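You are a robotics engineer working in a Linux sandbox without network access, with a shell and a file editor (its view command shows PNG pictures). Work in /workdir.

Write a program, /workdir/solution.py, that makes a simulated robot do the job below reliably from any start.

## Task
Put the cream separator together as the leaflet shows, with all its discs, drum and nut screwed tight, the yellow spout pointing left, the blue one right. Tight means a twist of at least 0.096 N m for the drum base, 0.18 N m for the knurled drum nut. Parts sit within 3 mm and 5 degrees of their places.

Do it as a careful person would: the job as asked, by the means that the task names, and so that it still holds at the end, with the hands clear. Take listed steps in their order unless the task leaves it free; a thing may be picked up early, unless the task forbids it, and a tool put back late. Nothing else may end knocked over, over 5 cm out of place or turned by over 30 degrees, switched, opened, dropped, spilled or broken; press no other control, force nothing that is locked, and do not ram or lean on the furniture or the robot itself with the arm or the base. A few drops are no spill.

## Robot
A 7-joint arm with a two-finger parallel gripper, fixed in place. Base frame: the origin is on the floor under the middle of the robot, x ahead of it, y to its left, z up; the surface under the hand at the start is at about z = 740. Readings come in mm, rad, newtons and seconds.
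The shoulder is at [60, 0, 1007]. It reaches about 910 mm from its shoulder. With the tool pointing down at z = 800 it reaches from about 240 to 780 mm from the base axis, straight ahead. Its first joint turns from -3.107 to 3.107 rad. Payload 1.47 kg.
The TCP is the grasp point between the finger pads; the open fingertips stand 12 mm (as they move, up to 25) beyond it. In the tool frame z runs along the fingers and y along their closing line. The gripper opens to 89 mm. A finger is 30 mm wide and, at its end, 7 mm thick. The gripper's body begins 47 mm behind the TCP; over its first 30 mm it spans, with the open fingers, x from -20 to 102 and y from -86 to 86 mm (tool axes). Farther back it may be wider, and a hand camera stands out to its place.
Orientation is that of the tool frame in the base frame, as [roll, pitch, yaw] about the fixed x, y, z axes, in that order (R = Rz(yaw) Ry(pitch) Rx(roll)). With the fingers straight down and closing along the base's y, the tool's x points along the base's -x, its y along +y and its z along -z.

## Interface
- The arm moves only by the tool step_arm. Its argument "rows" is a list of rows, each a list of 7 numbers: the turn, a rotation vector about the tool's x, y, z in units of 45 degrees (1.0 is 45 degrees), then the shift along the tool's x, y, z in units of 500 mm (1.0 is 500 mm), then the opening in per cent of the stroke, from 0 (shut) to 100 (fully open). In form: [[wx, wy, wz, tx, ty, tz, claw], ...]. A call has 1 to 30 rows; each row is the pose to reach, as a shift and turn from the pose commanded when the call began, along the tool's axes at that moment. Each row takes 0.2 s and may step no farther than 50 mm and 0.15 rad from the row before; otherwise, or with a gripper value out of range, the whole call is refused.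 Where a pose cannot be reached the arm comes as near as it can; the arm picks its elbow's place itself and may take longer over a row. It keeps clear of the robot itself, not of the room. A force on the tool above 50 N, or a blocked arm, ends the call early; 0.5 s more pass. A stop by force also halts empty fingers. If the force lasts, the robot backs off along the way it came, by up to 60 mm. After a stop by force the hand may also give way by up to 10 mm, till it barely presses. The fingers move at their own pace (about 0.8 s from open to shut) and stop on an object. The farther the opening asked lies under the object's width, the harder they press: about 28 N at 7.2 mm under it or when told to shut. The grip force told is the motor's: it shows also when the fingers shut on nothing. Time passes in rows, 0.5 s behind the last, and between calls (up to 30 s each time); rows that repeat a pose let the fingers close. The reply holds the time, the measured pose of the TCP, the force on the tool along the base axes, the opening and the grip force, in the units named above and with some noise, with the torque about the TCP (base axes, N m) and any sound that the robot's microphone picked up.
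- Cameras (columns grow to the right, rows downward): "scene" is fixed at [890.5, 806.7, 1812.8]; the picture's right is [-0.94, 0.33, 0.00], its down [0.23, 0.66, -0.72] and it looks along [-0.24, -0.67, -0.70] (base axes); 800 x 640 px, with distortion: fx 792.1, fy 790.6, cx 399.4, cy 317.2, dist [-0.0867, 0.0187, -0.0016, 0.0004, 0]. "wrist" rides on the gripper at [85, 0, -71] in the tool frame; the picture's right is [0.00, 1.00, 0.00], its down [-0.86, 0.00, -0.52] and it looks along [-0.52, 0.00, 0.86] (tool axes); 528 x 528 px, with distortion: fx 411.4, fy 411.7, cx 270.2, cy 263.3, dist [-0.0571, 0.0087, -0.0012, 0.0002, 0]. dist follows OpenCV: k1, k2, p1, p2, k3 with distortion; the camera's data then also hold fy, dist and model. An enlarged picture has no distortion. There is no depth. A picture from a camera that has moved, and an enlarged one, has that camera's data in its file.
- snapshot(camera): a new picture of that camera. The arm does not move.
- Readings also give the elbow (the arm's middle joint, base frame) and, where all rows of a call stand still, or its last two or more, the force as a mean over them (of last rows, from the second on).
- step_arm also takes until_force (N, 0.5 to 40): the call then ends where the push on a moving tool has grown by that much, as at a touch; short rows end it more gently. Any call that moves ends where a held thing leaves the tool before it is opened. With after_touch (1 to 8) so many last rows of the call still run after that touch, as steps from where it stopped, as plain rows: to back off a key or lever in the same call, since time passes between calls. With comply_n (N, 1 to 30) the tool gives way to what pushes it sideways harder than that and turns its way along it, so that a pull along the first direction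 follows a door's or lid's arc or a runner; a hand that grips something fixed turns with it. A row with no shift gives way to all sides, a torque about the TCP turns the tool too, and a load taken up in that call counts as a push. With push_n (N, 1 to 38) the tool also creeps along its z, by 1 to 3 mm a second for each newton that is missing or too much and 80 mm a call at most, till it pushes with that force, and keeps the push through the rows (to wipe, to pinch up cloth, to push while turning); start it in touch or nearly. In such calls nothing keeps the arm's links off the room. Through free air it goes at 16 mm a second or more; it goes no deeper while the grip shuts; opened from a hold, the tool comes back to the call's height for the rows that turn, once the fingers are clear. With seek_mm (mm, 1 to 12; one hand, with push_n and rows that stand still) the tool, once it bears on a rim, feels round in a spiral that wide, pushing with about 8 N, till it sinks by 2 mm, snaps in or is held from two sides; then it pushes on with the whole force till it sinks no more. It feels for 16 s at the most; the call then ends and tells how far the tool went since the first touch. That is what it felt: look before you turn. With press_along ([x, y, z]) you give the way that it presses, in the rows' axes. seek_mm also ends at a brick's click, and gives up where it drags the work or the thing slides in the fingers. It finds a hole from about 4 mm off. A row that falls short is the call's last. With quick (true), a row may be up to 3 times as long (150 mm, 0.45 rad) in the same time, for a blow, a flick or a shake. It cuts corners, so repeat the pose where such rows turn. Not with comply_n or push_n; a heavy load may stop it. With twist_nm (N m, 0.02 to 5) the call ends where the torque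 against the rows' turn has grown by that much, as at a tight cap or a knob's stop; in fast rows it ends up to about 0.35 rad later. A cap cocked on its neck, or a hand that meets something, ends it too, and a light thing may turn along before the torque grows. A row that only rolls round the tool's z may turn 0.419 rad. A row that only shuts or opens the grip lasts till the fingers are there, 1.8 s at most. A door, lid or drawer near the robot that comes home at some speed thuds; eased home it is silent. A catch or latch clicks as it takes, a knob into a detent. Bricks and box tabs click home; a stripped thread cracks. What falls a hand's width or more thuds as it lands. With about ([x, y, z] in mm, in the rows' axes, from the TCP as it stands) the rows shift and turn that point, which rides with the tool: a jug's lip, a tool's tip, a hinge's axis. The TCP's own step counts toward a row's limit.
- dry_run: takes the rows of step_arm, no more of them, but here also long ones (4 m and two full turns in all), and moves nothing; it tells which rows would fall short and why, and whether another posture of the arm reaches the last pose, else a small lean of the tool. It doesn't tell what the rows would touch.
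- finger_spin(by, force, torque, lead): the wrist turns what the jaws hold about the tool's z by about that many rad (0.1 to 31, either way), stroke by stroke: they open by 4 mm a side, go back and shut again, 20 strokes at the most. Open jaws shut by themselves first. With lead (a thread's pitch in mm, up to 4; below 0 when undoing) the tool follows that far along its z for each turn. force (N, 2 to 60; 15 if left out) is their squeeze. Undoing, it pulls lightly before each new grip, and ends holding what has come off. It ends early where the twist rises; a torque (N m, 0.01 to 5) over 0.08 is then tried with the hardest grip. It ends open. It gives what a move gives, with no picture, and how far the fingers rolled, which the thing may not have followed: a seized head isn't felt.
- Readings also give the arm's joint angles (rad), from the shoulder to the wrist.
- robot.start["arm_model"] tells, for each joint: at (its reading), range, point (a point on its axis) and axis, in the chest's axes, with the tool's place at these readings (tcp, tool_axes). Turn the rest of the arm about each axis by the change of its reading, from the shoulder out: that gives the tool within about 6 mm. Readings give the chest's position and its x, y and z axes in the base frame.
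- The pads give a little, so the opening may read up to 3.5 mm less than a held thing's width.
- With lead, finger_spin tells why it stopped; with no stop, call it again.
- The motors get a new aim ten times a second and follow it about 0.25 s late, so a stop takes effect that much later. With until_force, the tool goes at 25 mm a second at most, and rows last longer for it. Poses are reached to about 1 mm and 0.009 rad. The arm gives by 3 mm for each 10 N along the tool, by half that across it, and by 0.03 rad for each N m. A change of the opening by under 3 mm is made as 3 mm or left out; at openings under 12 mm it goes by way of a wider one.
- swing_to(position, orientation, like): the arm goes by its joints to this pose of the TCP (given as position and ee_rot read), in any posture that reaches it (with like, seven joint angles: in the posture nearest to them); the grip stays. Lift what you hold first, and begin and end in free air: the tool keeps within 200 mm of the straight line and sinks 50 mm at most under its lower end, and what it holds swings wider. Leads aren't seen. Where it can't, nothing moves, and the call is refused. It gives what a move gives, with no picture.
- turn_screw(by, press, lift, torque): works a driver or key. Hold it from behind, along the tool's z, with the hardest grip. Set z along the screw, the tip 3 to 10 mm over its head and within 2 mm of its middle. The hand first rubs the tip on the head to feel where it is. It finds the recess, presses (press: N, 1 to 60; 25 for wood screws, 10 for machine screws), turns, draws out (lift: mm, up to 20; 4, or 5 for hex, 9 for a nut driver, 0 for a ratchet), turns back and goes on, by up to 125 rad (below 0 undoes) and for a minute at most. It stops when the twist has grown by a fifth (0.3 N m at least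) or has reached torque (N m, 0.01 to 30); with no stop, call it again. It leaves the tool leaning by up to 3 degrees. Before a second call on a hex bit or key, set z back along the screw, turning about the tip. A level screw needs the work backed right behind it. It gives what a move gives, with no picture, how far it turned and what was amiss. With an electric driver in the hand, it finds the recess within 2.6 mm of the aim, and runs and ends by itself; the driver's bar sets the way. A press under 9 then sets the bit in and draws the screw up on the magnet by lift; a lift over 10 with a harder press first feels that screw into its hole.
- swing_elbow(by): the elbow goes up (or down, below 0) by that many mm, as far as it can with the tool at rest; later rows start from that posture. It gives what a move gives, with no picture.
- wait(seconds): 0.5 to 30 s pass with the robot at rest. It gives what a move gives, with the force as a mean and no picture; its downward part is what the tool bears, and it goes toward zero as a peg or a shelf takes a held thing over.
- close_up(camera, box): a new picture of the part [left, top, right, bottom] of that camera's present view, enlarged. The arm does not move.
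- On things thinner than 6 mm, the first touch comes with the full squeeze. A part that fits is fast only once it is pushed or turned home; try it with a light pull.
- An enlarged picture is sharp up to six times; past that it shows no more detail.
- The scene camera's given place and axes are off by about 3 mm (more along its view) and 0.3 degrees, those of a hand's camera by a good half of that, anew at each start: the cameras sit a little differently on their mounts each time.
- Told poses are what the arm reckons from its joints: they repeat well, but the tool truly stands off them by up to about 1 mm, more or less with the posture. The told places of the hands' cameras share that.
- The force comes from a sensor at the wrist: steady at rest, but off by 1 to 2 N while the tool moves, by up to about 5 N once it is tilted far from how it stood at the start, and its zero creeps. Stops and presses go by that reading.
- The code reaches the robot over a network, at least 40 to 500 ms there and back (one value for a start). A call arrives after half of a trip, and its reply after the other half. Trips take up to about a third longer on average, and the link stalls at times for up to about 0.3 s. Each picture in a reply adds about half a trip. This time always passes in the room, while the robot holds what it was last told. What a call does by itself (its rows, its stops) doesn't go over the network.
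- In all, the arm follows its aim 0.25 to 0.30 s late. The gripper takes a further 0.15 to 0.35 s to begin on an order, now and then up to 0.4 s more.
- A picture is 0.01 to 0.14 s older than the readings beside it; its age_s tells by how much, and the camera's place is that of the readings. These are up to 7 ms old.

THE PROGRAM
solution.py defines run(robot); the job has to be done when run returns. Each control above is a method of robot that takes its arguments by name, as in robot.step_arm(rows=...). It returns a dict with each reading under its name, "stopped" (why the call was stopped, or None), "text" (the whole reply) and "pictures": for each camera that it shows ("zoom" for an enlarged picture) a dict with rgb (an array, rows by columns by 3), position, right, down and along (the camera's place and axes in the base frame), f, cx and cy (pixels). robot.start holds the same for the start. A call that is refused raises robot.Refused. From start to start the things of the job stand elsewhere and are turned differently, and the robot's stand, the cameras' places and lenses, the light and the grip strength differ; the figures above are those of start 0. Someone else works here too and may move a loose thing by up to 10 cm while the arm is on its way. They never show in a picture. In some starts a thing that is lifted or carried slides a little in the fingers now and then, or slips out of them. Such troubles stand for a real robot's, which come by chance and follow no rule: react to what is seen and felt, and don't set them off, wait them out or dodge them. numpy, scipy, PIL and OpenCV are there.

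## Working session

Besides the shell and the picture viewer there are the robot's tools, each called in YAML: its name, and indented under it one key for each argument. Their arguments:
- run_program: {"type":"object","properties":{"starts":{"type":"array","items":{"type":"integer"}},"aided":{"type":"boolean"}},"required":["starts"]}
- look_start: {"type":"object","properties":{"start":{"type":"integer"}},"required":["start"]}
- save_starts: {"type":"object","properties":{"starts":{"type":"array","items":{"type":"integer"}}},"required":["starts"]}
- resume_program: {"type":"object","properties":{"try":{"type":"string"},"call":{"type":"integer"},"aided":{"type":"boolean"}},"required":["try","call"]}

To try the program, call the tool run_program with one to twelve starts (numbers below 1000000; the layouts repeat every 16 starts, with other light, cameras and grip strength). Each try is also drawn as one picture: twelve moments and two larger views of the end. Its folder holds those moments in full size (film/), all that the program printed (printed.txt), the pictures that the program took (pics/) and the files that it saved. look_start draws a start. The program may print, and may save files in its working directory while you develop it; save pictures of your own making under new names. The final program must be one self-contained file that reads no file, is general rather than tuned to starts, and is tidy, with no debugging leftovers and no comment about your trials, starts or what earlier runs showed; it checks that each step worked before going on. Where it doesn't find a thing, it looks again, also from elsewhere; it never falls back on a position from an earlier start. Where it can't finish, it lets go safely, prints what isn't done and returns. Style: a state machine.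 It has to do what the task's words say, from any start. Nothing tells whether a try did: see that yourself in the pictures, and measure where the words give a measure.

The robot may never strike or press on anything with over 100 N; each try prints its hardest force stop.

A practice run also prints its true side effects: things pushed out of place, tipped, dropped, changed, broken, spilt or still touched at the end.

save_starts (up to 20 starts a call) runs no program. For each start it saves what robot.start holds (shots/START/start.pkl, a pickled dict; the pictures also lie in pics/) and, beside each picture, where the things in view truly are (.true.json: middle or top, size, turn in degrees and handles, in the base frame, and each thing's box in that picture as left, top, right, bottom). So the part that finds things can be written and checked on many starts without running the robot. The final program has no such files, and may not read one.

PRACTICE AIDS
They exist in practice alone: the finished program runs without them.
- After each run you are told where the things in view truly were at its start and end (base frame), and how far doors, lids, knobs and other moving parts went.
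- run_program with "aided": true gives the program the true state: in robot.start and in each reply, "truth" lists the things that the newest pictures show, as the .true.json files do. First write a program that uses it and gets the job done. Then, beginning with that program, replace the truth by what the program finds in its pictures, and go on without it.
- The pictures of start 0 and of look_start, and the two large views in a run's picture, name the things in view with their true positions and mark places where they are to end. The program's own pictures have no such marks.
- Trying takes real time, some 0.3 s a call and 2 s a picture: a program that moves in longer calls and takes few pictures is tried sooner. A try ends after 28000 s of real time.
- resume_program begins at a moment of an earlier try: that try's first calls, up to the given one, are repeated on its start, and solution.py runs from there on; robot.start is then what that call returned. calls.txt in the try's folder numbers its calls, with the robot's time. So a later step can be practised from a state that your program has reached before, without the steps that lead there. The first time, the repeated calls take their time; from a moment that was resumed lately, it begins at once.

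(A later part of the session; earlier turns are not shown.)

```bash
cd /workdir && ls && ls src && wc -l src/* && cat src/a_geom.py
```

```text
base0.py
base1.py
dv.py
e1.py
e10.py
e11.py
e12.py
e2.py
e3.py
e4.py
e5.py
e6.py
e7.py
e8.py
e9.py
mont.py
o.sh
pics
runs
shots
solution.py
src
start0
t1.py
t10.py
t11.py
t12.py
t13.py
t2.py
t3.py
t4.py
t5.py
t6.py
t7.py
t8.py
t9.py
v
a_geom.py
b_vision.py
  349 src/a_geom.py
  351 src/b_vision.py
  700 total
"""Puts a cream separator together.

The hand camera finds the parts and measures each one on the table, in the
fingers and on the stack by fitting its outline to the picture.  A state
machine takes the parts in the leaflet's order and checks every step.
Lengths are in mm, angles in rad, and a pose is a 4 x 4 matrix.
"""
import itertools
import math

import cv2
import numpy as np
from scipy.optimize import least_squares
from scipy.spatial.transform import Rotation

UP = np.array([0.0, 0.0, 1.0])


# ---------------------------------------------------------------- poses

def pose(turn=None, place=(0, 0, 0)):
    matrix = np.eye(4)
    if turn is not None:
        matrix[:3, :3] = turn
    matrix[:3, 3] = place
    return matrix


def inverse(matrix):
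    turn = matrix[:3, :3].T
    return pose(turn, -turn @ matrix[:3, 3])


def apply(matrix, points):
    return np.asarray(points, float) @ matrix[:3, :3].T + matrix[:3, 3]


def rot(vector):
    return cv2.Rodrigues(np.array(vector, float))[0]


def rotvec(turn):
    return Rotation.from_matrix(turn).as_rotvec()


def shifted(matrix, shift):
    return pose(matrix[:3, :3], matrix[:3, 3] + shift)


def raised(matrix, height):
    return shifted(matrix, height * UP)


def turned(matrix, vector, about):
    """The pose after a turn, given in base axes, about a point."""
    turn = rot(vector)
    return pose(turn @ matrix[:3, :3], about + turn @ (matrix[:3, 3] - about))


def level(angle):
    return np.array([math.cos(angle), math.sin(angle), 0.0])


def heading(vector):
    return math.atan2(vector[1], vector[0])


def wrap(angle):
    return (angle + math.pi) % (2 * math.pi) - math.pi


def norm(vector):
    return float(np.linalg.norm(vector))


def unit(vectors):
    length = np.linalg.norm(vectors, axis=-1, keepdims=True)
    return vectors / np.maximum(length, 1e-9)


def lean(matrix):
    """How far a pose's z axis is from upright."""
    return math.acos(np.clip(matrix[2, 2], -1, 1))


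def righting(matrix):
    """The shortest turn that stands a pose's z axis upright."""
    return unit(np.cross(matrix[:3, 2], UP)) * lean(matrix)


def apart(one, other):
    """The level distance between two poses."""
    return norm(one[:2, 3] - other[:2, 3])


def downward(yaw, tilt=0.0):
    """Tool axes: fingers down, camera toward yaw, fingers tilted that way."""
    return rot(yaw * UP) @ np.diag([1.0, -1.0, -1.0]) @ rot([0, tilt, 0])


# ---------------------------------------------------------------- the gripper

STROKE = 89.0
FINGER_HALF_WIDTH = 15.0


def finger_reach(gap):
    """How far the fingertips stand beyond the TCP at an opening."""
    return math.sqrt(55.0 ** 2 - (gap / 2 - 9) ** 2) - 29.1


def finger_boxes(gap):
    """The fingers and their links as boxes (low, high) in the tool frame."""
    tip, half = finger_reach(gap), gap / 2
    right = [((-15, half, tip - 42), (15, half + 7, tip)),
             ((-9, half, tip - 46), (9, half + 13, tip - 7)),
             ((-15, half * 0.5, -47), (15, half + 21, tip - 38)),
             ((-8, half, -66), (8, half * 0.75 + 52, tip - 50 - gap * 0.1))]
    left = [((a[0], -b[1], a[2]), (b[0], -a[1], b[2])) for a, b in right]
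    return np.array(right + left, float)


HAND_BOXES = np.array([((-26, -50, -100), (26, 50, -47)),
                       ((-37, -50, -165), (37, 50, -100)),
                       ((-55, -18, -124), (-30, 18, -82)),
                       ((74, -13, -101), (107, 13, -66)),
                       ((30, -6, -132), (80, 6, -90)),
                       ((-40, -53, -230), (40, 53, -165))], float)


def box_points(boxes, spacing):
    """Points on the faces of boxes."""
    points = []
    for low, high in boxes:
        ticks = [np.linspace(a, b, int((b - a) / spacing) + 2) for a, b in zip(low, high)]
        block = np.array(list(itertools.product(*ticks)))
        points.append(block[((block == low) | (block == high)).any(1)])
    return np.vstack(points)


HAND_POINTS = box_points(HAND_BOXES, 15.0)


# ---------------------------------------------------------------- the parts

def ray_spans(origins, rays, low, high):
    """Where rays enter and leave a box, as fractions of their length."""
    rays = np.where(np.abs(rays) < 1e-9, 1e-9, rays)
    one, other = (low - origins) / rays, (high - origins) / rays
    return np.minimum(one, other).max(-1), np.maximum(one, other).min(-1)


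class Solid:
    """A turned shape.  Its section runs anticlockwise through (r, z) points;
    a third number marks a corner that shows as a sharp circle."""

    CELL = 0.5

    def __init__(self, section, colour, place=None):
        self.section = np.array([point[:2] for point in section], float)
        self.circles = [point[:2] for point in section if len(point) > 2]
        self.colour = colour
        self.place = pose() if place is None else place
        self.radius, self.top = self.section.max(0)
        size = (int(self.top / self.CELL) + 8, int(self.radius / self.CELL) + 8)
        filled = np.zeros(size, np.uint8)
        corners = (self.section / self.CELL + [0, 3]) * 8
        cv2.fillPoly(filled, [corners.round().astype(np.int32)], 1, shift=3)
        self.core = cv2.erode(filled, np.ones((3, 3), np.uint8)) > 0

    def sides(self):
        """The faces as (one end, other end, outward normal) in (r, z)."""
        for one, other in zip(self.section, np.roll(self.section, -1, 0)):
            if one[0] > 0 or other[0] > 0:
                along = unit(other - one)
                yield one, other, np.array([along[1], -along[0]])

    def outline(self, eye, spacing):
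        """Points and tangents of the lines that show from a viewpoint."""
        points, tangents = [], []
        for radius, height in self.circles:
            count = int(np.clip(2 * math.pi * radius / spacing, 16, 90))
            angle = np.arange(count) * 2 * math.pi / count
            cos, sin = np.cos(angle), np.sin(angle)
            points.append(np.c_[radius * cos, radius * sin, 0 * cos + height])
            tangents.append(np.c_[-sin, cos, 0 * cos])
        distance = max(norm(eye[:2]), 1e-6)
        for one, other, normal in self.sides():
            length = norm(other - one)
            if normal[0] < 0.2 or length < 6:
                continue
            cosine = (normal @ one - normal[1] * eye[2]) / (normal[0] * distance)
            if abs(cosine) > 0.98:
                continue
            share = np.linspace(0.1, 0.9, int(length / spacing) + 2)[:, None]
            for sign in (1, -1):
                out = level(heading(eye) + sign * math.acos(cosine))
                start, end = (out * r + UP * z for r, z in (one, other))
                points.append(start + share * (end - start))
                tangents.append(0 * share + unit(end - start))
        return np.vstack(points), np.vstack(tangents)

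    def surface(self, spacing):
        """Points all over the surface, with their outward normals."""
        points, normals = [], []
        for one, other, normal in self.sides():
            rings = int(norm(other - one) / spacing + 0.8)
            for ring in range(rings):
                radius, height = one + (other - one) * (ring + 0.5) / rings
                count = max(6, int(2 * math.pi * radius / spacing))
                angle = np.arange(count) * 2 * math.pi / count
                out = np.c_[np.cos(angle), np.sin(angle), 0 * angle]
                points.append(out * radius + UP * height)
                normals.append(out * normal[0] + UP * normal[1])
        return np.vstack(points), np.vstack(normals)

    def hides(self, points, eye):
        """Which points, in this shape's frame, it hides from a viewpoint."""
        rays = eye - points
        high = np.array([self.radius, self.radius, self.top])
        enter, leave = ray_spans(points, rays, high * [-1, -1, 0], high)
        enter = np.maximum(enter, 1.2 / np.linalg.norm(rays, axis=1))
        hidden = enter < np.minimum(leave, 1)
        share = np.linspace(enter[hidden], leave[hidden], 56).T[..., None]
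        walk = points[hidden, None] + share * rays[hidden, None]
        column = np.hypot(walk[..., 0], walk[..., 1]) / self.CELL + 0.5
        row = walk[..., 2] / self.CELL + 3.5
        column = np.minimum(column.astype(int), self.core.shape[1] - 1)
        row = np.clip(row.astype(int), 0, self.core.shape[0] - 1)
        hidden[hidden] = self.core[row, column].any(1)
        return hidden


class Shape:
    """A part: solids and straight edges, with z up from its underside.

    marks: level rings (inner r, outer r, z, colour) that give it away from above.
    foot: the points of a plate or holder that stands on the table with it.
    stand: the height of its underside over the table, and by how much that and
    its tilt may differ.
    rolls: the two circles (r, z) that bear it when it lies on its side.
    """

    def __init__(self, name, solids, marks, lines=(), foot=None, stand=(0, 0.5, 0.003),
                 rolls=None):
        self.name, self.solids, self.marks = name, solids, marks
        self.lines, self.stand, self.rolls = lines, stand, rolls
        self.radius, self.top = solids[0].radius, solids[0].top
        self.keyed = len(solids) > 1 or len(lines) > 0
        self.body = Shape(name, solids[:1], marks) if self.keyed else self
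        self.hull, self.cloud = (
            np.vstack([apply(solid.place, solid.surface(spacing)[0]) for solid in solids])
            for spacing in (max(5.0, self.radius / 5), 2.0))
        if foot is not None:
            self.cloud = np.vstack([self.cloud, foot])

    def lying(self, middle, yaw):
        """Its pose on its side, about a point of the table, the top toward yaw."""
        (low_r, low_z), (high_r, high_z) = self.rolls
        droop = math.atan2(low_r - high_r, high_z - low_z)
        height = low_r * math.cos(droop) + low_z * math.sin(droop)
        return pose(rot(yaw * UP) @ rot([0, math.pi / 2 + droop, 0]),
                    middle + height * UP - 0.3 * self.top * level(yaw))


def slab(half, height):
    return box_points([((-half, -half, height - 1), (half, half, height))], 2.0)


def spout(name, colour, top, collar, collar_top, collar_foot):
    pan = Solid([(collar_foot - 3.6, 2), (58, 0), (62, 0), (62, 6), (66.2, 6),
                 (66.2, top, 1), (62.2, top, 1), (62.2, 12), (collar_foot, 8),
                 (collar, collar_top, 1), (collar - 3.8, collar_top, 1)], colour)
    pipe = Solid([(0, 0), (9, 0), (9, 79, 1), (0, 79)], colour,
                 pose(rot([0, 1.712, 0]), (66, 0, 22.4)))
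    return Shape(name, [pan, pipe], [(42, 66, top - 8, colour), (70, 76, top, "table")])


def disc(name, colour, top):
    section = [(27.9, 0), (30.8, 0, 1), (14.45, 23.4), (14.45, top, 1), (11.25, top, 1),
               (11.25, 23.4)]
    if top == 23.4:
        del section[5], section[2]
    shade = "bright" if colour == "steel" else colour
    return Shape(name, [Solid(section, colour)],
                 [(0, 9, top, "dark"), (12, 15, top, shade), (16, 28, 11, colour)])


PLATE_EDGES = [apply(pose(rot(k * math.pi / 2 * UP)), [(84, -75, 8), (84, 75, 8)])
               for k in range(4)]

HOUSING = Shape(
    "housing",
    [Solid([(0, 8), (72.6, 8), (66.7, 80), (66.7, 111.4, 1), (62.4, 111.4, 1), (62.4, 79),
            (11, 79), (11, 90), (5, 90), (5, 101.3), (3.9, 102.4, 1), (0, 102.4)], "steel")],
    [(62, 67, 111.4, "bright"), (20, 55, 85, "steel"), (78, 96, 8, "red")],
    lines=PLATE_EDGES, foot=slab(84, 12.5))
BASE = Shape(
    "drum base",
    [Solid([(0, 0), (38, 0, 1), (38, 8, 1), (32.5, 8), (32.5, 13.2, 1), (30.7, 14.7, 1),
            (8.1, 14.7), (8.1, 87.4), (7.8, 98.6), (6.4, 100.2, 1), (0, 100.2)], "steel")],
    [(10, 30, 14.7, "bright"), (0, 6, 100, "bright"), (42, 48, 0, "table")],
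    rolls=((38, 8), (7.8, 98.6)))
RING = Shape(
    "rubber ring",
    [Solid([(33, 0, 1), (38, 0, 1), (38, 4, 1), (33, 4, 1)], "red")],
    [(33.5, 37.5, 9, "red"), (42, 47, 9, "table")],
    stand=(6, 6, 0.15))
CONE = Shape(
    "disc cone",
    [Solid([(8.3, 0), (30.8, 0, 1), (14.4, 23.4), (11.1, 23.4), (11.1, 64), (9.9, 65.5, 1),
            (8.3, 65.5)], "dark")],
    [(0, 29, 4, "dark"), (0, 9, 60, "dark"), (35, 41, 0, "table")],
    rolls=((30.8, 0), (11.1, 64)))
DISC = disc("steel disc", "steel", 23.4)
BRASS = disc("brass disc", "gold", 35.3)
COVER = Shape(
    "drum cover",
    [Solid([(34.5, 0), (37.4, 0, 1), (37.4, 38.6, 1), (20.3, 62.2), (20.3, 76.2, 1),
            (8.3, 76.2, 1), (8.3, 73), (17, 73), (17, 61), (34.5, 37)], "steel")],
    [(0, 6, 76, "dark"), (10, 19, 76, "bright"), (22, 36, 50, "steel")])
NUT = Shape(
    "drum nut",
    [Solid([(8, 0), (16.4, 0, 1), (16.4, 12.7, 1), (8, 12.7, 1)], "gold")],
    [(0, 6, 12.7, "dark"), (9, 15, 12.7, "gold"), (21, 27, 0, "table")])
BLUE = spout("blue spout", "blue", 48.5, 43.9, 36.6, 43.9)
YELLOW = spout("yellow spout", "gold", 40.6, 27.4, 30.8, 35)
CHAMBER = Shape(
    "float chamber",
    [Solid([(58, 0), (62, 0), (62, 6), (66.2, 6), (66.2, 9.8, 1), (58, 9.8), (58, 17.8, 1),
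            (37.4, 17.8), (37.4, 53.5, 1), (33.5, 53.5, 1), (33.5, 17.8), (3.5, 17.8),
            (3.5, 14), (58, 14)], "steel")],
    [(39, 65, 15, "bright"), (0, 37, 40, "steel"), (71, 78, 0, "table")])
FLOAT = Shape(
    "float",
    [Solid([(0, 0), (24.8, 0), (28, 3, 1), (28, 9.2, 1), (24.8, 12), (6.6, 12), (6.6, 27),
            (5.4, 28, 1), (0, 28)], "red")],
    [(0, 26, 12, "red"), (32, 38, 0, "table")])
BOWL = Shape(
    "bowl",
    [Solid([(10.3, 0), (32.5, 0), (33, 6.5), (91, 46), (100.6, 102.3, 1), (96, 102.3, 1),
            (87, 48), (31, 11), (13.4, 11), (13.4, 31, 1), (10.3, 31, 1)], "steel")],
    [(96, 101, 102.3, "bright"), (30, 85, 50, "steel"), (106, 114, 102.3, "table")])
TAP = Shape(
    "milk tap",
    [Solid([(0, 0), (8.7, 0), (8.7, 21), (5, 23), (5, 96.5), (11, 98.5), (11, 116.5, 1),
            (8.3, 119.2, 1), (0, 119.2)], "dark")],
    [(0, 9, 122, "dark"), (0, 4, 70, "dark"), (13, 23, 24.5, "gold")],
    foot=slab(30, 19), stand=(5.4, 1, 0.03), rolls=((8.7, 0), (11, 98.5)))
```

```bash
cd /workdir && cat src/b_vision.py
```

```text
# ---------------------------------------------------------------- pictures

def ramp(values, zero, one):
    return np.clip((values - zero) / (one - zero), 0, 1)


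def camera_pose(picture):
    axes = np.c_[picture["right"], picture["down"], picture["along"]]
    return pose(Rotation.from_matrix(axes).as_matrix(), picture["position"])


class View:
    """A picture of the hand camera, with the tool's pose and opening."""

    def __init__(self, picture, mount, correction, gap):
        self.told = camera_pose(picture)
        self.tool = self.told @ inverse(mount)
        self.camera = self.told @ correction
        self.fingers = finger_boxes(gap) + np.array([-1.0, 1.0])[:, None]
        self.focal = np.array([picture["f"], picture.get("fy", picture["f"])])
        self.centre = np.array([picture["cx"], picture["cy"]])
        self.lens = np.array(picture.get("dist", np.zeros(5)), float)
        self.image = cv2.GaussianBlur(picture["rgb"].astype(np.float32), (0, 0), 0.7)
        self.size = np.array(self.image.shape[1::-1])
        self.colours = self._colours()
        self.edges = self._edges()

    def _colours(self):
        logs = np.log(self.image + 10)
        warm, sunny = logs[..., 0] - logs[..., 1], logs[..., 1] - logs[..., 2]
        value = self.image.max(2)
        green = ramp(warm, -0.10, -0.17) * ramp(sunny, 0.08, 0.15) * ramp(sunny, 0.55, 0.45)
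        usual = np.median(value[green > 0.5]) if (green > 0.5).mean() > 0.02 else 110.0
        dark = ramp(value / usual, 0.55, 0.35)
        plain = ramp(np.abs(warm + 0.03), 0.26, 0.12) * ramp(np.abs(sunny - 0.07), 0.26, 0.14)
        return {"table": green * ramp(value / usual, 0.25, 0.45),
                "dark": dark * ramp(np.abs(sunny - 0.1), 0.45, 0.3),
                "steel": plain * (1 - dark),
                "bright": plain * ramp(value / usual, 1.0, 1.3),
                "red": ramp(warm, 0.25, 0.45) * ramp(sunny, 0.5, 0.35),
                "gold": ramp(sunny, 0.36, 0.5) * ramp(warm, -0.15, -0.05),
                "blue": ramp(sunny, -0.05, -0.2),
                "other": 1 - green * ramp(value / usual, 0.25, 0.45)}

    def _edges(self):
        """Edge strength times the cosine and sine of twice its direction."""
        logs = np.log(self.image + 30)
        dx = cv2.Sobel(logs, cv2.CV_32F, 1, 0) / 8
        dy = cv2.Sobel(logs, cv2.CV_32F, 0, 1) / 8
        double = np.dstack([(dx * dx - dy * dy).sum(2), (2 * dx * dy).sum(2)])
        power = np.linalg.norm(double, axis=2, keepdims=True)
        return cv2.GaussianBlur(double / (power + 0.06 ** 2), (0, 0), 0.8)

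    @property
    def eye(self):
        return self.camera[:3, 3]

    def project(self, points):
        seen = apply(inverse(self.camera), points)
        flat = np.clip(seen[..., :2] / np.maximum(seen[..., 2:], 1.0), -1.5, 1.5)
        x, y = flat[..., 0], flat[..., 1]
        k1, k2, p1, p2, k3 = self.lens
        square = x * x + y * y
        scale = 1 + square * (k1 + square * (k2 + square * k3))
        bent = np.stack([x * scale + 2 * p1 * x * y + p2 * (square + 2 * x * x),
                         y * scale + p1 * (square + 2 * y * y) + 2 * p2 * x * y], -1)
        return bent * self.focal + self.centre

    def inside(self, pixels, border=3):
        return ((pixels > border) & (pixels < self.size - 1 - border)).all(-1)

    def sample(self, image, pixels):
        """An image's values at a two-dimensional array of pixels."""
        return cv2.remap(image, pixels.astype(np.float32), None, cv2.INTER_LINEAR,
                         borderMode=cv2.BORDER_REPLICATE)

    def open_area(self):
        """The pixels that the fingers leave free."""
        area = np.ones(self.size[::-1], np.float32)
        for low, high in self.fingers:
            corners = apply(self.tool, list(itertools.product(*zip(low, high))))
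            cv2.fillConvexPoly(area, cv2.convexHull(self.project(corners).astype(np.int32)), 0)
        return cv2.erode(area, np.ones((9, 9)), borderValue=0)

    def shows(self, points, things):
        """Which points are in the picture, hidden neither by the fingers nor by things."""
        shown = self.inside(self.project(points))
        to_tool = inverse(self.tool)
        local = apply(to_tool, points)
        rays = apply(to_tool, self.eye) - local
        for low, high in self.fingers:
            enter, leave = ray_spans(local, rays, low, high)
            shown &= (enter > leave) | (leave < 0)
        for shape, place in things:
            for solid in shape.solids:
                to_solid = inverse(place @ solid.place)
                shown[shown] = ~solid.hides(apply(to_solid, points[shown]),
                                            apply(to_solid, self.eye))
        return shown

    def outline(self, shape, place, others):
        """The visible outline: points, their pixels, the normals in the picture,
        and the share of the outline that nothing else hides."""
        spacing = max(2.0, 4.0 * norm(place[:3, 3] - self.eye) / self.focal[0])
        points, tangents = [], []
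        for solid in shape.solids:
            frame = place @ solid.place
            local, along = solid.outline(apply(inverse(frame), self.eye), spacing)
            points.append(apply(frame, local))
            tangents.append(along @ frame[:3, :3].T)
        for start, end in (apply(place, line) for line in shape.lines):
            points.append(np.linspace(start, end, 20))
            tangents.append(np.tile(unit(end - start), (20, 1)))
        points, tangents = np.vstack(points), np.vstack(tangents)
        own = np.ones(len(points), bool)
        for solid in shape.solids:
            to_solid = inverse(place @ solid.place)
            own &= ~solid.hides(apply(to_solid, points), apply(to_solid, self.eye))
        points, tangents = points[own], tangents[own]
        shown = self.shows(points, others)
        points, tangents = points[shown], tangents[shown]
        pixels = self.project(points)
        along = unit(self.project(points + 0.2 * tangents) - pixels)
        return points, pixels, along[:, ::-1] * [1, -1], shown.mean()

    def edge_offsets(self, pixels, normals, window):
        """How far along each normal the likeliest edge lies, and its strength (0 to 1)."""
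        steps = np.arange(-window - 1, window + 1.01, 0.5)
        line = pixels[:, None] + steps[:, None] * normals[:, None]
        side = (normals[:, ::-1] * [1, -1])[:, None]
        values = sum(self.sample(self.image, line + k * side) for k in (-1, 0, 1)) / 3
        slope = np.linalg.norm(values[:, 2:] - values[:, :-2], axis=2)
        before, here, after = slope[:, :-2], slope[:, 1:-1], slope[:, 2:]
        contrast = here / (values[:, 2:-2].mean(2) + 30)
        strength = contrast ** 2 / (contrast ** 2 + 0.06 ** 2)
        strength *= (here >= before) & (here > after)
        best = np.argmax(strength * np.exp(-0.8 * (steps[2:-2] / window) ** 2), 1)
        pick = np.arange(len(best)), best
        bend = np.minimum(before[pick] - 2 * here[pick] + after[pick], -1e-6)
        between = np.clip(0.5 * (before[pick] - after[pick]) / bend, -1, 1)
        return steps[2:-2][best] + 0.5 * between, strength[pick]

    def colour_match(self, shape, place, others):
        """The share of the visible surface that has the part's colour."""
        solid = shape.solids[0]
        points, normals = solid.surface(max(3.0, solid.radius / 6))
        points, normals = apply(place, points + 0.3 * normals), normals @ place[:3, :3].T
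        facing = (unit(self.eye - points) * normals).sum(1)
        points, facing = points[facing > 0.2], facing[facing > 0.2]
        shown = self.shows(points, [(shape, place), *others])
        if not shown.any():
            return 0.0
        match = self.sample(self.colours[solid.colour], self.project(points[shown])[None])[0]
        return float(np.average(match, weights=facing[shown]))


# ---------------------------------------------------------------- fitting outlines

class Fit:
    """A part's pose.  support: the share of its outline that lies on edges;
    shown: the share that was in sight; matches: the edge points that it rests on."""

    def __init__(self, shape, place, support=0.0, shown=0.0, matches=()):
        self.shape, self.place = shape, place
        self.support, self.shown, self.matches = support, shown, matches

    @property
    def thing(self):
        return self.shape, self.place

    @property
    def good(self):
        return self.support > 0.5 and self.shown > 0.15


def slide(view, shape, place, shifts, others=()):
    """The best of the shifted poses by edge direction alone: (score, pose)."""
    points, _, normals, _ = view.outline(shape, place, others)
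    if len(points) < 15:
        return 0.0, place
    keep = slice(None, None, len(points) // 150 + 1)
    points, normals = points[keep], normals[keep]
    double = np.c_[normals[:, 0] ** 2 - normals[:, 1] ** 2, 2 * normals[:, 0] * normals[:, 1]]
    pixels = view.project(points + shifts[:, None])
    scores = ((view.sample(view.edges, pixels) * double).sum(2) * view.inside(pixels)).mean(1)
    return float(scores.max()), shifted(place, shifts[scores.argmax()])


def grid(reach, step, heights=(0,)):
    """Level shifts out to a distance, at each of some heights."""
    ticks = np.arange(-int(reach / step), int(reach / step) + 1) * step
    return np.array([(x, y, z) for x in ticks for y in ticks for z in heights
                     if math.hypot(x, y) <= reach], float)


def refine(views, shape, place, loose, others=()):
    """Fits a part's outline to the edges in some views.  loose tells how far the
    pose may be off: three shifts and three turns, in base axes."""
    total, fit = np.zeros(6), Fit(shape, place)
    for window in (5.0, 4.0, 3.0, 2.0, 2.0):
        normal, pull = np.eye(6), -total / np.maximum(loose, 1e-9)
        hits, shares, matches = [], [], []
        for view in views:
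            points, pixels, normals, share = view.outline(shape, place, others)
            if len(points) < 15:
                continue
            offsets, strength = view.edge_offsets(pixels, normals, window)
            slope = np.stack([((view.project(points + 0.1 * axis) - pixels) * normals).sum(1)
                              for axis in np.eye(3)], 1) / 0.1
            rates = np.c_[slope, np.cross(points - place[:3, 3], slope)] * loose
            weights = strength / (1 + (offsets / (0.35 * window)) ** 2)
            weights *= min(1.0, 40 / len(points)) / 0.5 ** 2
            normal += rates.T @ (rates * weights[:, None])
            pull += rates.T @ (weights * offsets)
            hits.append(strength * ramp(np.abs(offsets), 1.8, 0.9))
            shares.append(share)
            matches.append((view, apply(inverse(place), points),
                            pixels + offsets[:, None] * normals, normals, weights))
        if not hits:
            break
        step = np.linalg.solve(normal, pull) * loose
        total += step
        place = shifted(turned(place, step[3:], place[:3, 3]), step[:3])
        fit = Fit(shape, place, float(np.concatenate(hits).mean()), max(shares), matches)
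    return fit


def locate(view, shape, place, shifts, loose, others=()):
    """Looks for a part among shifted poses and fits it there."""
    return refine([view], shape, slide(view, shape, place, shifts, others)[1], loose, others)


def spread(shift, height, tilt, yaw=0.0):
    return np.array([shift, shift, height, tilt, tilt, yaw])


def likely_spots(view, marks, table, count):
    """Where on the table the colours of a view suggest that a part stands."""
    cell, area = 2.0, view.open_area()
    ticks = np.arange(-1, 1, cell / (0.9 * (view.eye[2] - table) + 60))
    along = view.camera[:3, 2]
    middle = view.eye + along * (table - view.eye[2]) / along[2]
    x, y = np.meshgrid(*(middle[k] + ticks * len(ticks) * cell / 2 for k in (0, 1)))
    score = np.ones(x.shape, np.float32)
    for inner, outer, height, colour in marks:
        pixels = view.project(np.dstack([x, y, 0 * x + table + height]))
        offsets = np.arange(-int(outer / cell) - 1, int(outer / cell) + 2) * cell
        radius = np.hypot(*np.meshgrid(offsets, offsets))
        kernel = (ramp(radius, inner - 1, inner + 1) * ramp(radius, outer + 1, outer - 1))
        kernel = (kernel / kernel.sum()).astype(np.float32)
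        seen = view.sample(area, pixels)
        match = cv2.filter2D(view.sample(view.colours[colour], pixels) * seen, -1, kernel)
        score *= np.clip(match / np.maximum(cv2.filter2D(seen, -1, kernel), 0.7), 0.02, 1)
    score **= 1 / len(marks)
    peaks = np.argwhere((score >= cv2.dilate(score, np.ones((15, 15)))) & (score > 0.3))
    peaks = sorted(map(tuple, peaks), key=lambda peak: -score[peak])[:count]
    return [(float(score[peak]), np.array([x[peak], y[peak], table])) for peak in peaks]


def spun(view, shape, poses, shifts, others):
    """The best of some poses, each with its best shift."""
    return max((slide(view, shape, place, shifts, others) for place in poses),
               key=lambda scored: scored[0])[1]


def looseness(shape, place):
    """How far the pose of a part on the table may be off."""
    if lean(place) > 1:
        return spread(3, 1, 0.02, 0.1)
    return spread(3, *shape.stand[1:], 0.1 if shape.keyed else 0)


def standing_fits(view, shape, table, others):
    """Scored fits of a part that stands on the table."""
    for mark, spot in likely_spots(view, shape.marks, table, 10 if shape is DISC else 3):
        if mark < 0.45:
            continue
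        place = pose(None, spot + shape.stand[0] * UP)
        place = slide(view, shape.body, place, grid(8, 1.5), others)[1]
        if shape.keyed:
            place = spun(view, shape, [place @ pose(rot(yaw * UP))
                                       for yaw in np.radians(np.arange(0, 360, 4))],
                         grid(0, 1), others)
        fit = refine([view], shape, place, looseness(shape, place), others)
        colour = view.colour_match(shape, fit.place, others)
        if fit.support > 0.5 and fit.shown > 0.45 and colour > 0.4:
            yield fit.support * (mark * colour * fit.shown) ** 0.5, fit


def lying_fits(view, shape, table, others):
    """Scored fits of a part that lies on its side."""
    spots = [spot for _, spot in likely_spots(
        view, [(0, 16, 20, "other"), (0, 16, 20, shape.solids[0].colour), (60, 80, 0, "table")],
        table, 30)]
    spots = [spot for spot in spots
             if view.shows(spot[None] + 15 * UP, others)[0]
             and all(norm(spot[:2] - place[:2, 3]) > other.radius + 8 for other, place in others)]
    for spot in spots[:4]:
        place = spun(view, shape, [shape.lying(spot, yaw)
                                   for yaw in np.radians(np.arange(0, 360, 10))],
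                     grid(45, 2.5), others)
        fit = refine([view], shape, place, looseness(shape, place), others)
        if fit.support > 0.55 and fit.shown > 0.6:
            yield fit.support * fit.shown ** 0.5, fit


def detect(views, wanted, table, fixed, finder=standing_fits):
    """The parts that some views show on the table.  wanted tells how many of each
    shape there can be; fixed are things whose places are known."""
    scored = [found for view in views for shape in wanted
              for found in finder(view, shape, table, fixed)]
    scored.sort(key=lambda found: -found[0] - 0.3 * (found[1].shape.radius > 60))
    things = []
    for _, fit in scored:
        known = [*fixed, *things]
        if sum(shape is fit.shape for shape, _ in things) >= wanted[fit.shape]:
            continue
        if any(apart(place, fit.place) < 0.8 * (shape.radius + fit.shape.radius)
               for shape, place in known if lean(fit.place) < 1):
            continue
        if fit.matches[0][0].outline(*fit.thing, known)[3] > 0.4:
            things.append(refine(views, *fit.thing, looseness(*fit.thing), known).thing)
    return things


def calibrate(fits, rim_height):
    """The camera's error on its mount and the housing's pose, from fits of the housing
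    in many views and the height at which the fingers touched its rim."""
    first = fits[0].place
    start = pose(rot(heading(first[:3, 0]) * UP),
                 [*first[:2, 3], rim_height - HOUSING.top])
    matches = [match for fit in fits for match in fit.matches]
    loose = np.r_[2, 2, 2, 0.004, 0.004, 0.004, 5, 5, 0.2, 0.05, np.full(3 * len(matches), 0.3)]

    def unpack(scaled):
        values = scaled * loose
        housing = shifted(start @ pose(rot(values[9] * UP)), values[6:9])
        return pose(rot(values[3:6]), values[:3]), housing, values[10:].reshape(-1, 3)

    def errors(scaled):
        correction, housing, sags = unpack(scaled)
        parts = [scaled]
        for (view, points, pixels, normals, weights), sag in zip(matches, sags):
            view.camera = view.told @ correction
            misses = view.project(apply(housing, points) + sag) - pixels
            parts.append((misses * normals).sum(1) * np.sqrt(weights))
        return np.concatenate(parts)

    return unpack(least_squares(errors, np.zeros(len(loose))).x)[:2]
```

```bash
cd /workdir && cat base0.py && cat dv.py && cat t10.py
```

```text
import math, time, pickle
import numpy as np, cv2
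from scipy.spatial.transform import Rotation as Rot
np.set_printoptions(precision=2,suppress=True,linewidth=170)
def rv(v): return Rot.from_rotvec(v).as_matrix()
def down(yaw, tilt=0.0):
    """tool x along heading yaw; tilt>0 leans z toward +x heading"""
    c,s=math.cos(yaw),math.sin(yaw)
    R=np.array([[c,s,0],[s,-c,0],[0,0,-1.0]])
    return R@rv([0,tilt,0])
class A:
    def __init__(s,robot):
        s.r=robot; s.take(robot.start); s.g=100.0; s.log=[]
    def take(s,r):
        s.last=r; s.p=np.array(r['position'],float); s.R=Rot.from_euler('xyz',r['ee_rot']).as_matrix(); s.q=np.array(r['joint angles']); s.F=np.array(r['contact_force']); s.gap=r['finger_gap']
        return r
    def show(s,tag=''):
        r=s.last
        print(tag,'t',r['clock'],'p',s.p,'rot',r['ee_rot'],'F',s.F,'T',r['ft_torque'],'gap',s.gap,r['finger_force'],'q',s.q,r['stopped'],list(r.get('pictures',{})))
    def go(s,p,R=None,g=None,step=40,hold=0,**kw):
        R=s.R if R is None else R
        if g is not None: s.g=g
        d=s.R.T@(np.array(p,float)-s.p); w=Rot.from_matrix(s.R.T@R).as_rotvec()
        n=max(1,int(np.ceil(max(np.linalg.norm(d)/step,np.linalg.norm(w)/0.14))))
        rows=[[*(w*k/n/(np.pi/4)),*(d*k/n/500),s.g] for k in range(1,n+1)]
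        rows+= [rows[-1]]*hold
        return s.take(s.r.step_arm(rows=[[float(x) for x in r] for r in rows],**kw))
    def swing(s,p,R,like=None):
        kw={} if like is None else dict(like=[float(x) for x in like])
        return s.take(s.r.swing_to(position=[float(x) for x in p],orientation=[float(x) for x in Rot.from_matrix(R).as_euler('xyz')],**kw))
    def snap(s,cam='wrist',tag=''):
        r=s.r.snapshot(camera=cam)
        pic=r['pictures'][cam]; s.log.append(dict(tag=tag,pic=pic,p=s.p.copy(),R=s.R.copy(),gap=s.gap)); return pic
    def zoom(s,box,cam='wrist',tag=''):
        r=s.r.close_up(camera=cam,box=box)
        pic=r['pictures']['zoom']; s.log.append(dict(tag=tag,pic=pic,p=s.p.copy(),R=s.R.copy(),gap=s.gap)); return pic
    def save(s):
        pickle.dump(s.log,open('log.pkl','wb'))
AX=np.array([[0,0,1],[0,1,0],[0,0,1],[0,1,0],[0,0,1],[0,1,0],[0,0,1]],float)
PT=np.array([[60,0,0],[60,0,0],[60,0,293],[112.5,0,293],[35,0,635.5],[35,0,635.5],[-41,0,732.5]])+[0,0,1007]
TCP0=np.array([-41,0,882.3+1007]); RT0=np.diag([-1.,-1,1])
LO=np.array([-3.05,-2.02,-3.05,-0.05,-3.05,-1.65,-3.05]); HI=np.array([3.05,2.05,3.05,3.15,3.05,3.10,3.05])
def fk(q):
    R=np.eye(3);t=np.zeros(3);ax=[];pt=[]
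    for a,p,x in zip(AX,PT,q):
        ax.append(R@a);pt.append(R@p+t)
        c,s=math.cos(x),math.sin(x)
        Ri=np.array([[c,-s,0],[s,c,0],[0,0,1]]) if a[2] else np.array([[c,0,s],[0,1,0],[-s,0,c]])
        t=t+R@(p-Ri@p);R=R@Ri
    return R@TCP0+t,R@RT0,np.array(ax),np.array(pt)
def ik(p,R,q=None):
    p=np.array(p,float)
    if q is None:
        b=math.atan2(p[1],p[0]-60); y=math.atan2(-R[0,1],R[1,1])+math.pi
        q=np.array([b,0.2,0,1.6,0,1.3,np.clip((b-y+math.pi)%(2*math.pi)-math.pi,-2.9,2.9)])
    q=np.array(q,float)
    for i in range(80):
        t,Rq,ax,pt=fk(q)
        e=np.r_[(p-t)/300,Rot.from_matrix(R@Rq.T).as_rotvec()]
        if np.linalg.norm(e)<1e-4: return q
        J=np.vstack([np.cross(ax,t-pt).T/300,ax.T]); J[:,2]*=0.3
        dq=J.T@np.linalg.solve(J@J.T+1e-4*np.eye(6),e); dq[2]*=0.3
        q=np.clip(q+dq*min(1,0.4/np.abs(dq).max()),LO,HI)
    return None
CAM=np.array([85,0,-70.5]); CA=math.atan2(0.517,0.856)
def view_pose(target,az,off,dist):
    """camera stands at heading az from the target, off rad from the vertical"""
    R=down(az,CA-off)
    c=np.array(target)+dist*np.array([math.sin(off)*math.cos(az),math.sin(off)*math.sin(az),math.cos(off)])
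    return c-R@CAM,R
def backp(pic,u,v,z):
    K=np.array([[pic['f'],0,pic['cx']],[0,pic.get('fy',pic['f']),pic['cy']],[0,0,1]])
    x,y=cv2.undistortPoints(np.array([[[u,v]]],float),K,np.array(pic.get('dist',[0,0,0,0,0]),float))[0,0]
    d=x*np.array(pic['right'])+y*np.array(pic['down'])+np.array(pic['along']); c=np.array(pic['position'])
    return c+d*(z-c[2])/d[2]
import pickle,glob,os,sys,time
for f in sorted(glob.glob('/workdir/src/[a-z]_*.py')): exec(compile(open(f).read(),f,'exec'))
np.set_printoptions(precision=2,suppress=True,linewidth=170)
MOUNT=pose(np.c_[[0,1,0],[-0.856,0,-0.517],[-0.517,0,0.856]],[85,0,-70.5])
def mount_of(l): return inverse(pose(l['R'],l['p']))@camera_pose(l['pic'])
def draw(view,things,others=(),scale=1,base=None):
    im=view.image[:,:,::-1].astype('u1') if base is None else base
    im=cv2.resize(im,None,fx=scale,fy=scale,interpolation=cv2.INTER_CUBIC)
    for sh,pl in things:
        _,px,n,_=view.outline(sh,pl,others)
        if len(px)==0: continue
        o,s=view.edge_offsets(px,n,2.0)
        for p,a,b in zip(px,o,s):
            cv2.circle(im,tuple((((p+.5)*scale-.5)*8).astype(int)),8,(0,255,0) if b*ramp(abs(a),1.8,.9)>.4 else (255,0,255),-1,cv2.LINE_AA,3)
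    return im
def tile(ims,cols,path='v/a.png'):
    h=max(i.shape[0] for i in ims); w=max(i.shape[1] for i in ims); out=np.zeros((h*((len(ims)+cols-1)//cols),w*cols,3),'u1')
    for k,i in enumerate(ims): out[k//cols*h:k//cols*h+i.shape[0],k%cols*w:k%cols*w+i.shape[1]]=i
    cv2.imwrite(path,out)
NAMES={'rubber ring':RING,'disc cone':CONE,'separator disc':DISC,'brass disc':BRASS,'drum cover':COVER,'milk spout':BLUE,'cream spout':YELLOW,'float chamber':CHAMBER,'float':FLOAT,'separator bowl':BOWL,'milk tap':TAP,'drum base':BASE,'knurled drum nut':NUT}
def true_xy(t):
    c=np.array(t['centre'][:2],float)
    if 'spout' in t['name']: c-=40*level(np.radians(t['yaw']))[:2]
    return c
exec(open('dv.py').read())
ALL={s:(7 if s is DISC else 1) for s in NAMES.values()}
ims=[]
for n in [int(a) for a in sys.argv[1:]]:
    L=pickle.load(open(f'runs/017_start{n}/log.pkl','rb')); M=mount_of(L[0])
    TT=[t for l in L for t in l['truth'] if t['name'] in NAMES]
    t0=time.time(); V=[View(l['pic'],M,pose(),l['gap']) for l in L]
    H=detect(V,{HOUSING:1},740,[]); t1=time.time()
    T=detect(V,ALL,740,H); t2=time.time()
    miss={s:1 for s in ALL if s.rolls and not any(x is s for x,_ in T)}
    T+=detect(V,miss,740,H+T,lying_fits); t3=time.time()
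    o=[]
    for sh,pl in H+T:
        d=[np.linalg.norm(true_xy(t)-pl[:2,3]) for t in TT if NAMES[t['name']] is sh]
        o.append('%s %s'%(sh.name.split()[-1],'%.0f'%min(d) if d else '(%.0f,%.0f)'%tuple(pl[:2,3]))+(' y%.0f'%np.degrees(heading(pl[:3,0])) if sh.keyed else '')+(' lean%.0f z%.0f'%(np.degrees(lean(pl)),pl[2,3]) if lean(pl)>.03 or sh is RING else ''))
    print(n,len(T),'%.0f %.0f %.0f s'%(t1-t0,t2-t1,t3-t2),'; '.join(o))
    for v in V:
        b=[t for t in T if t[0] is BASE]
        if b and v.outline(*b[0],[])[3]>.9: ims.append(draw(v,H+T)); break
if ims: tile(ims,3)
```

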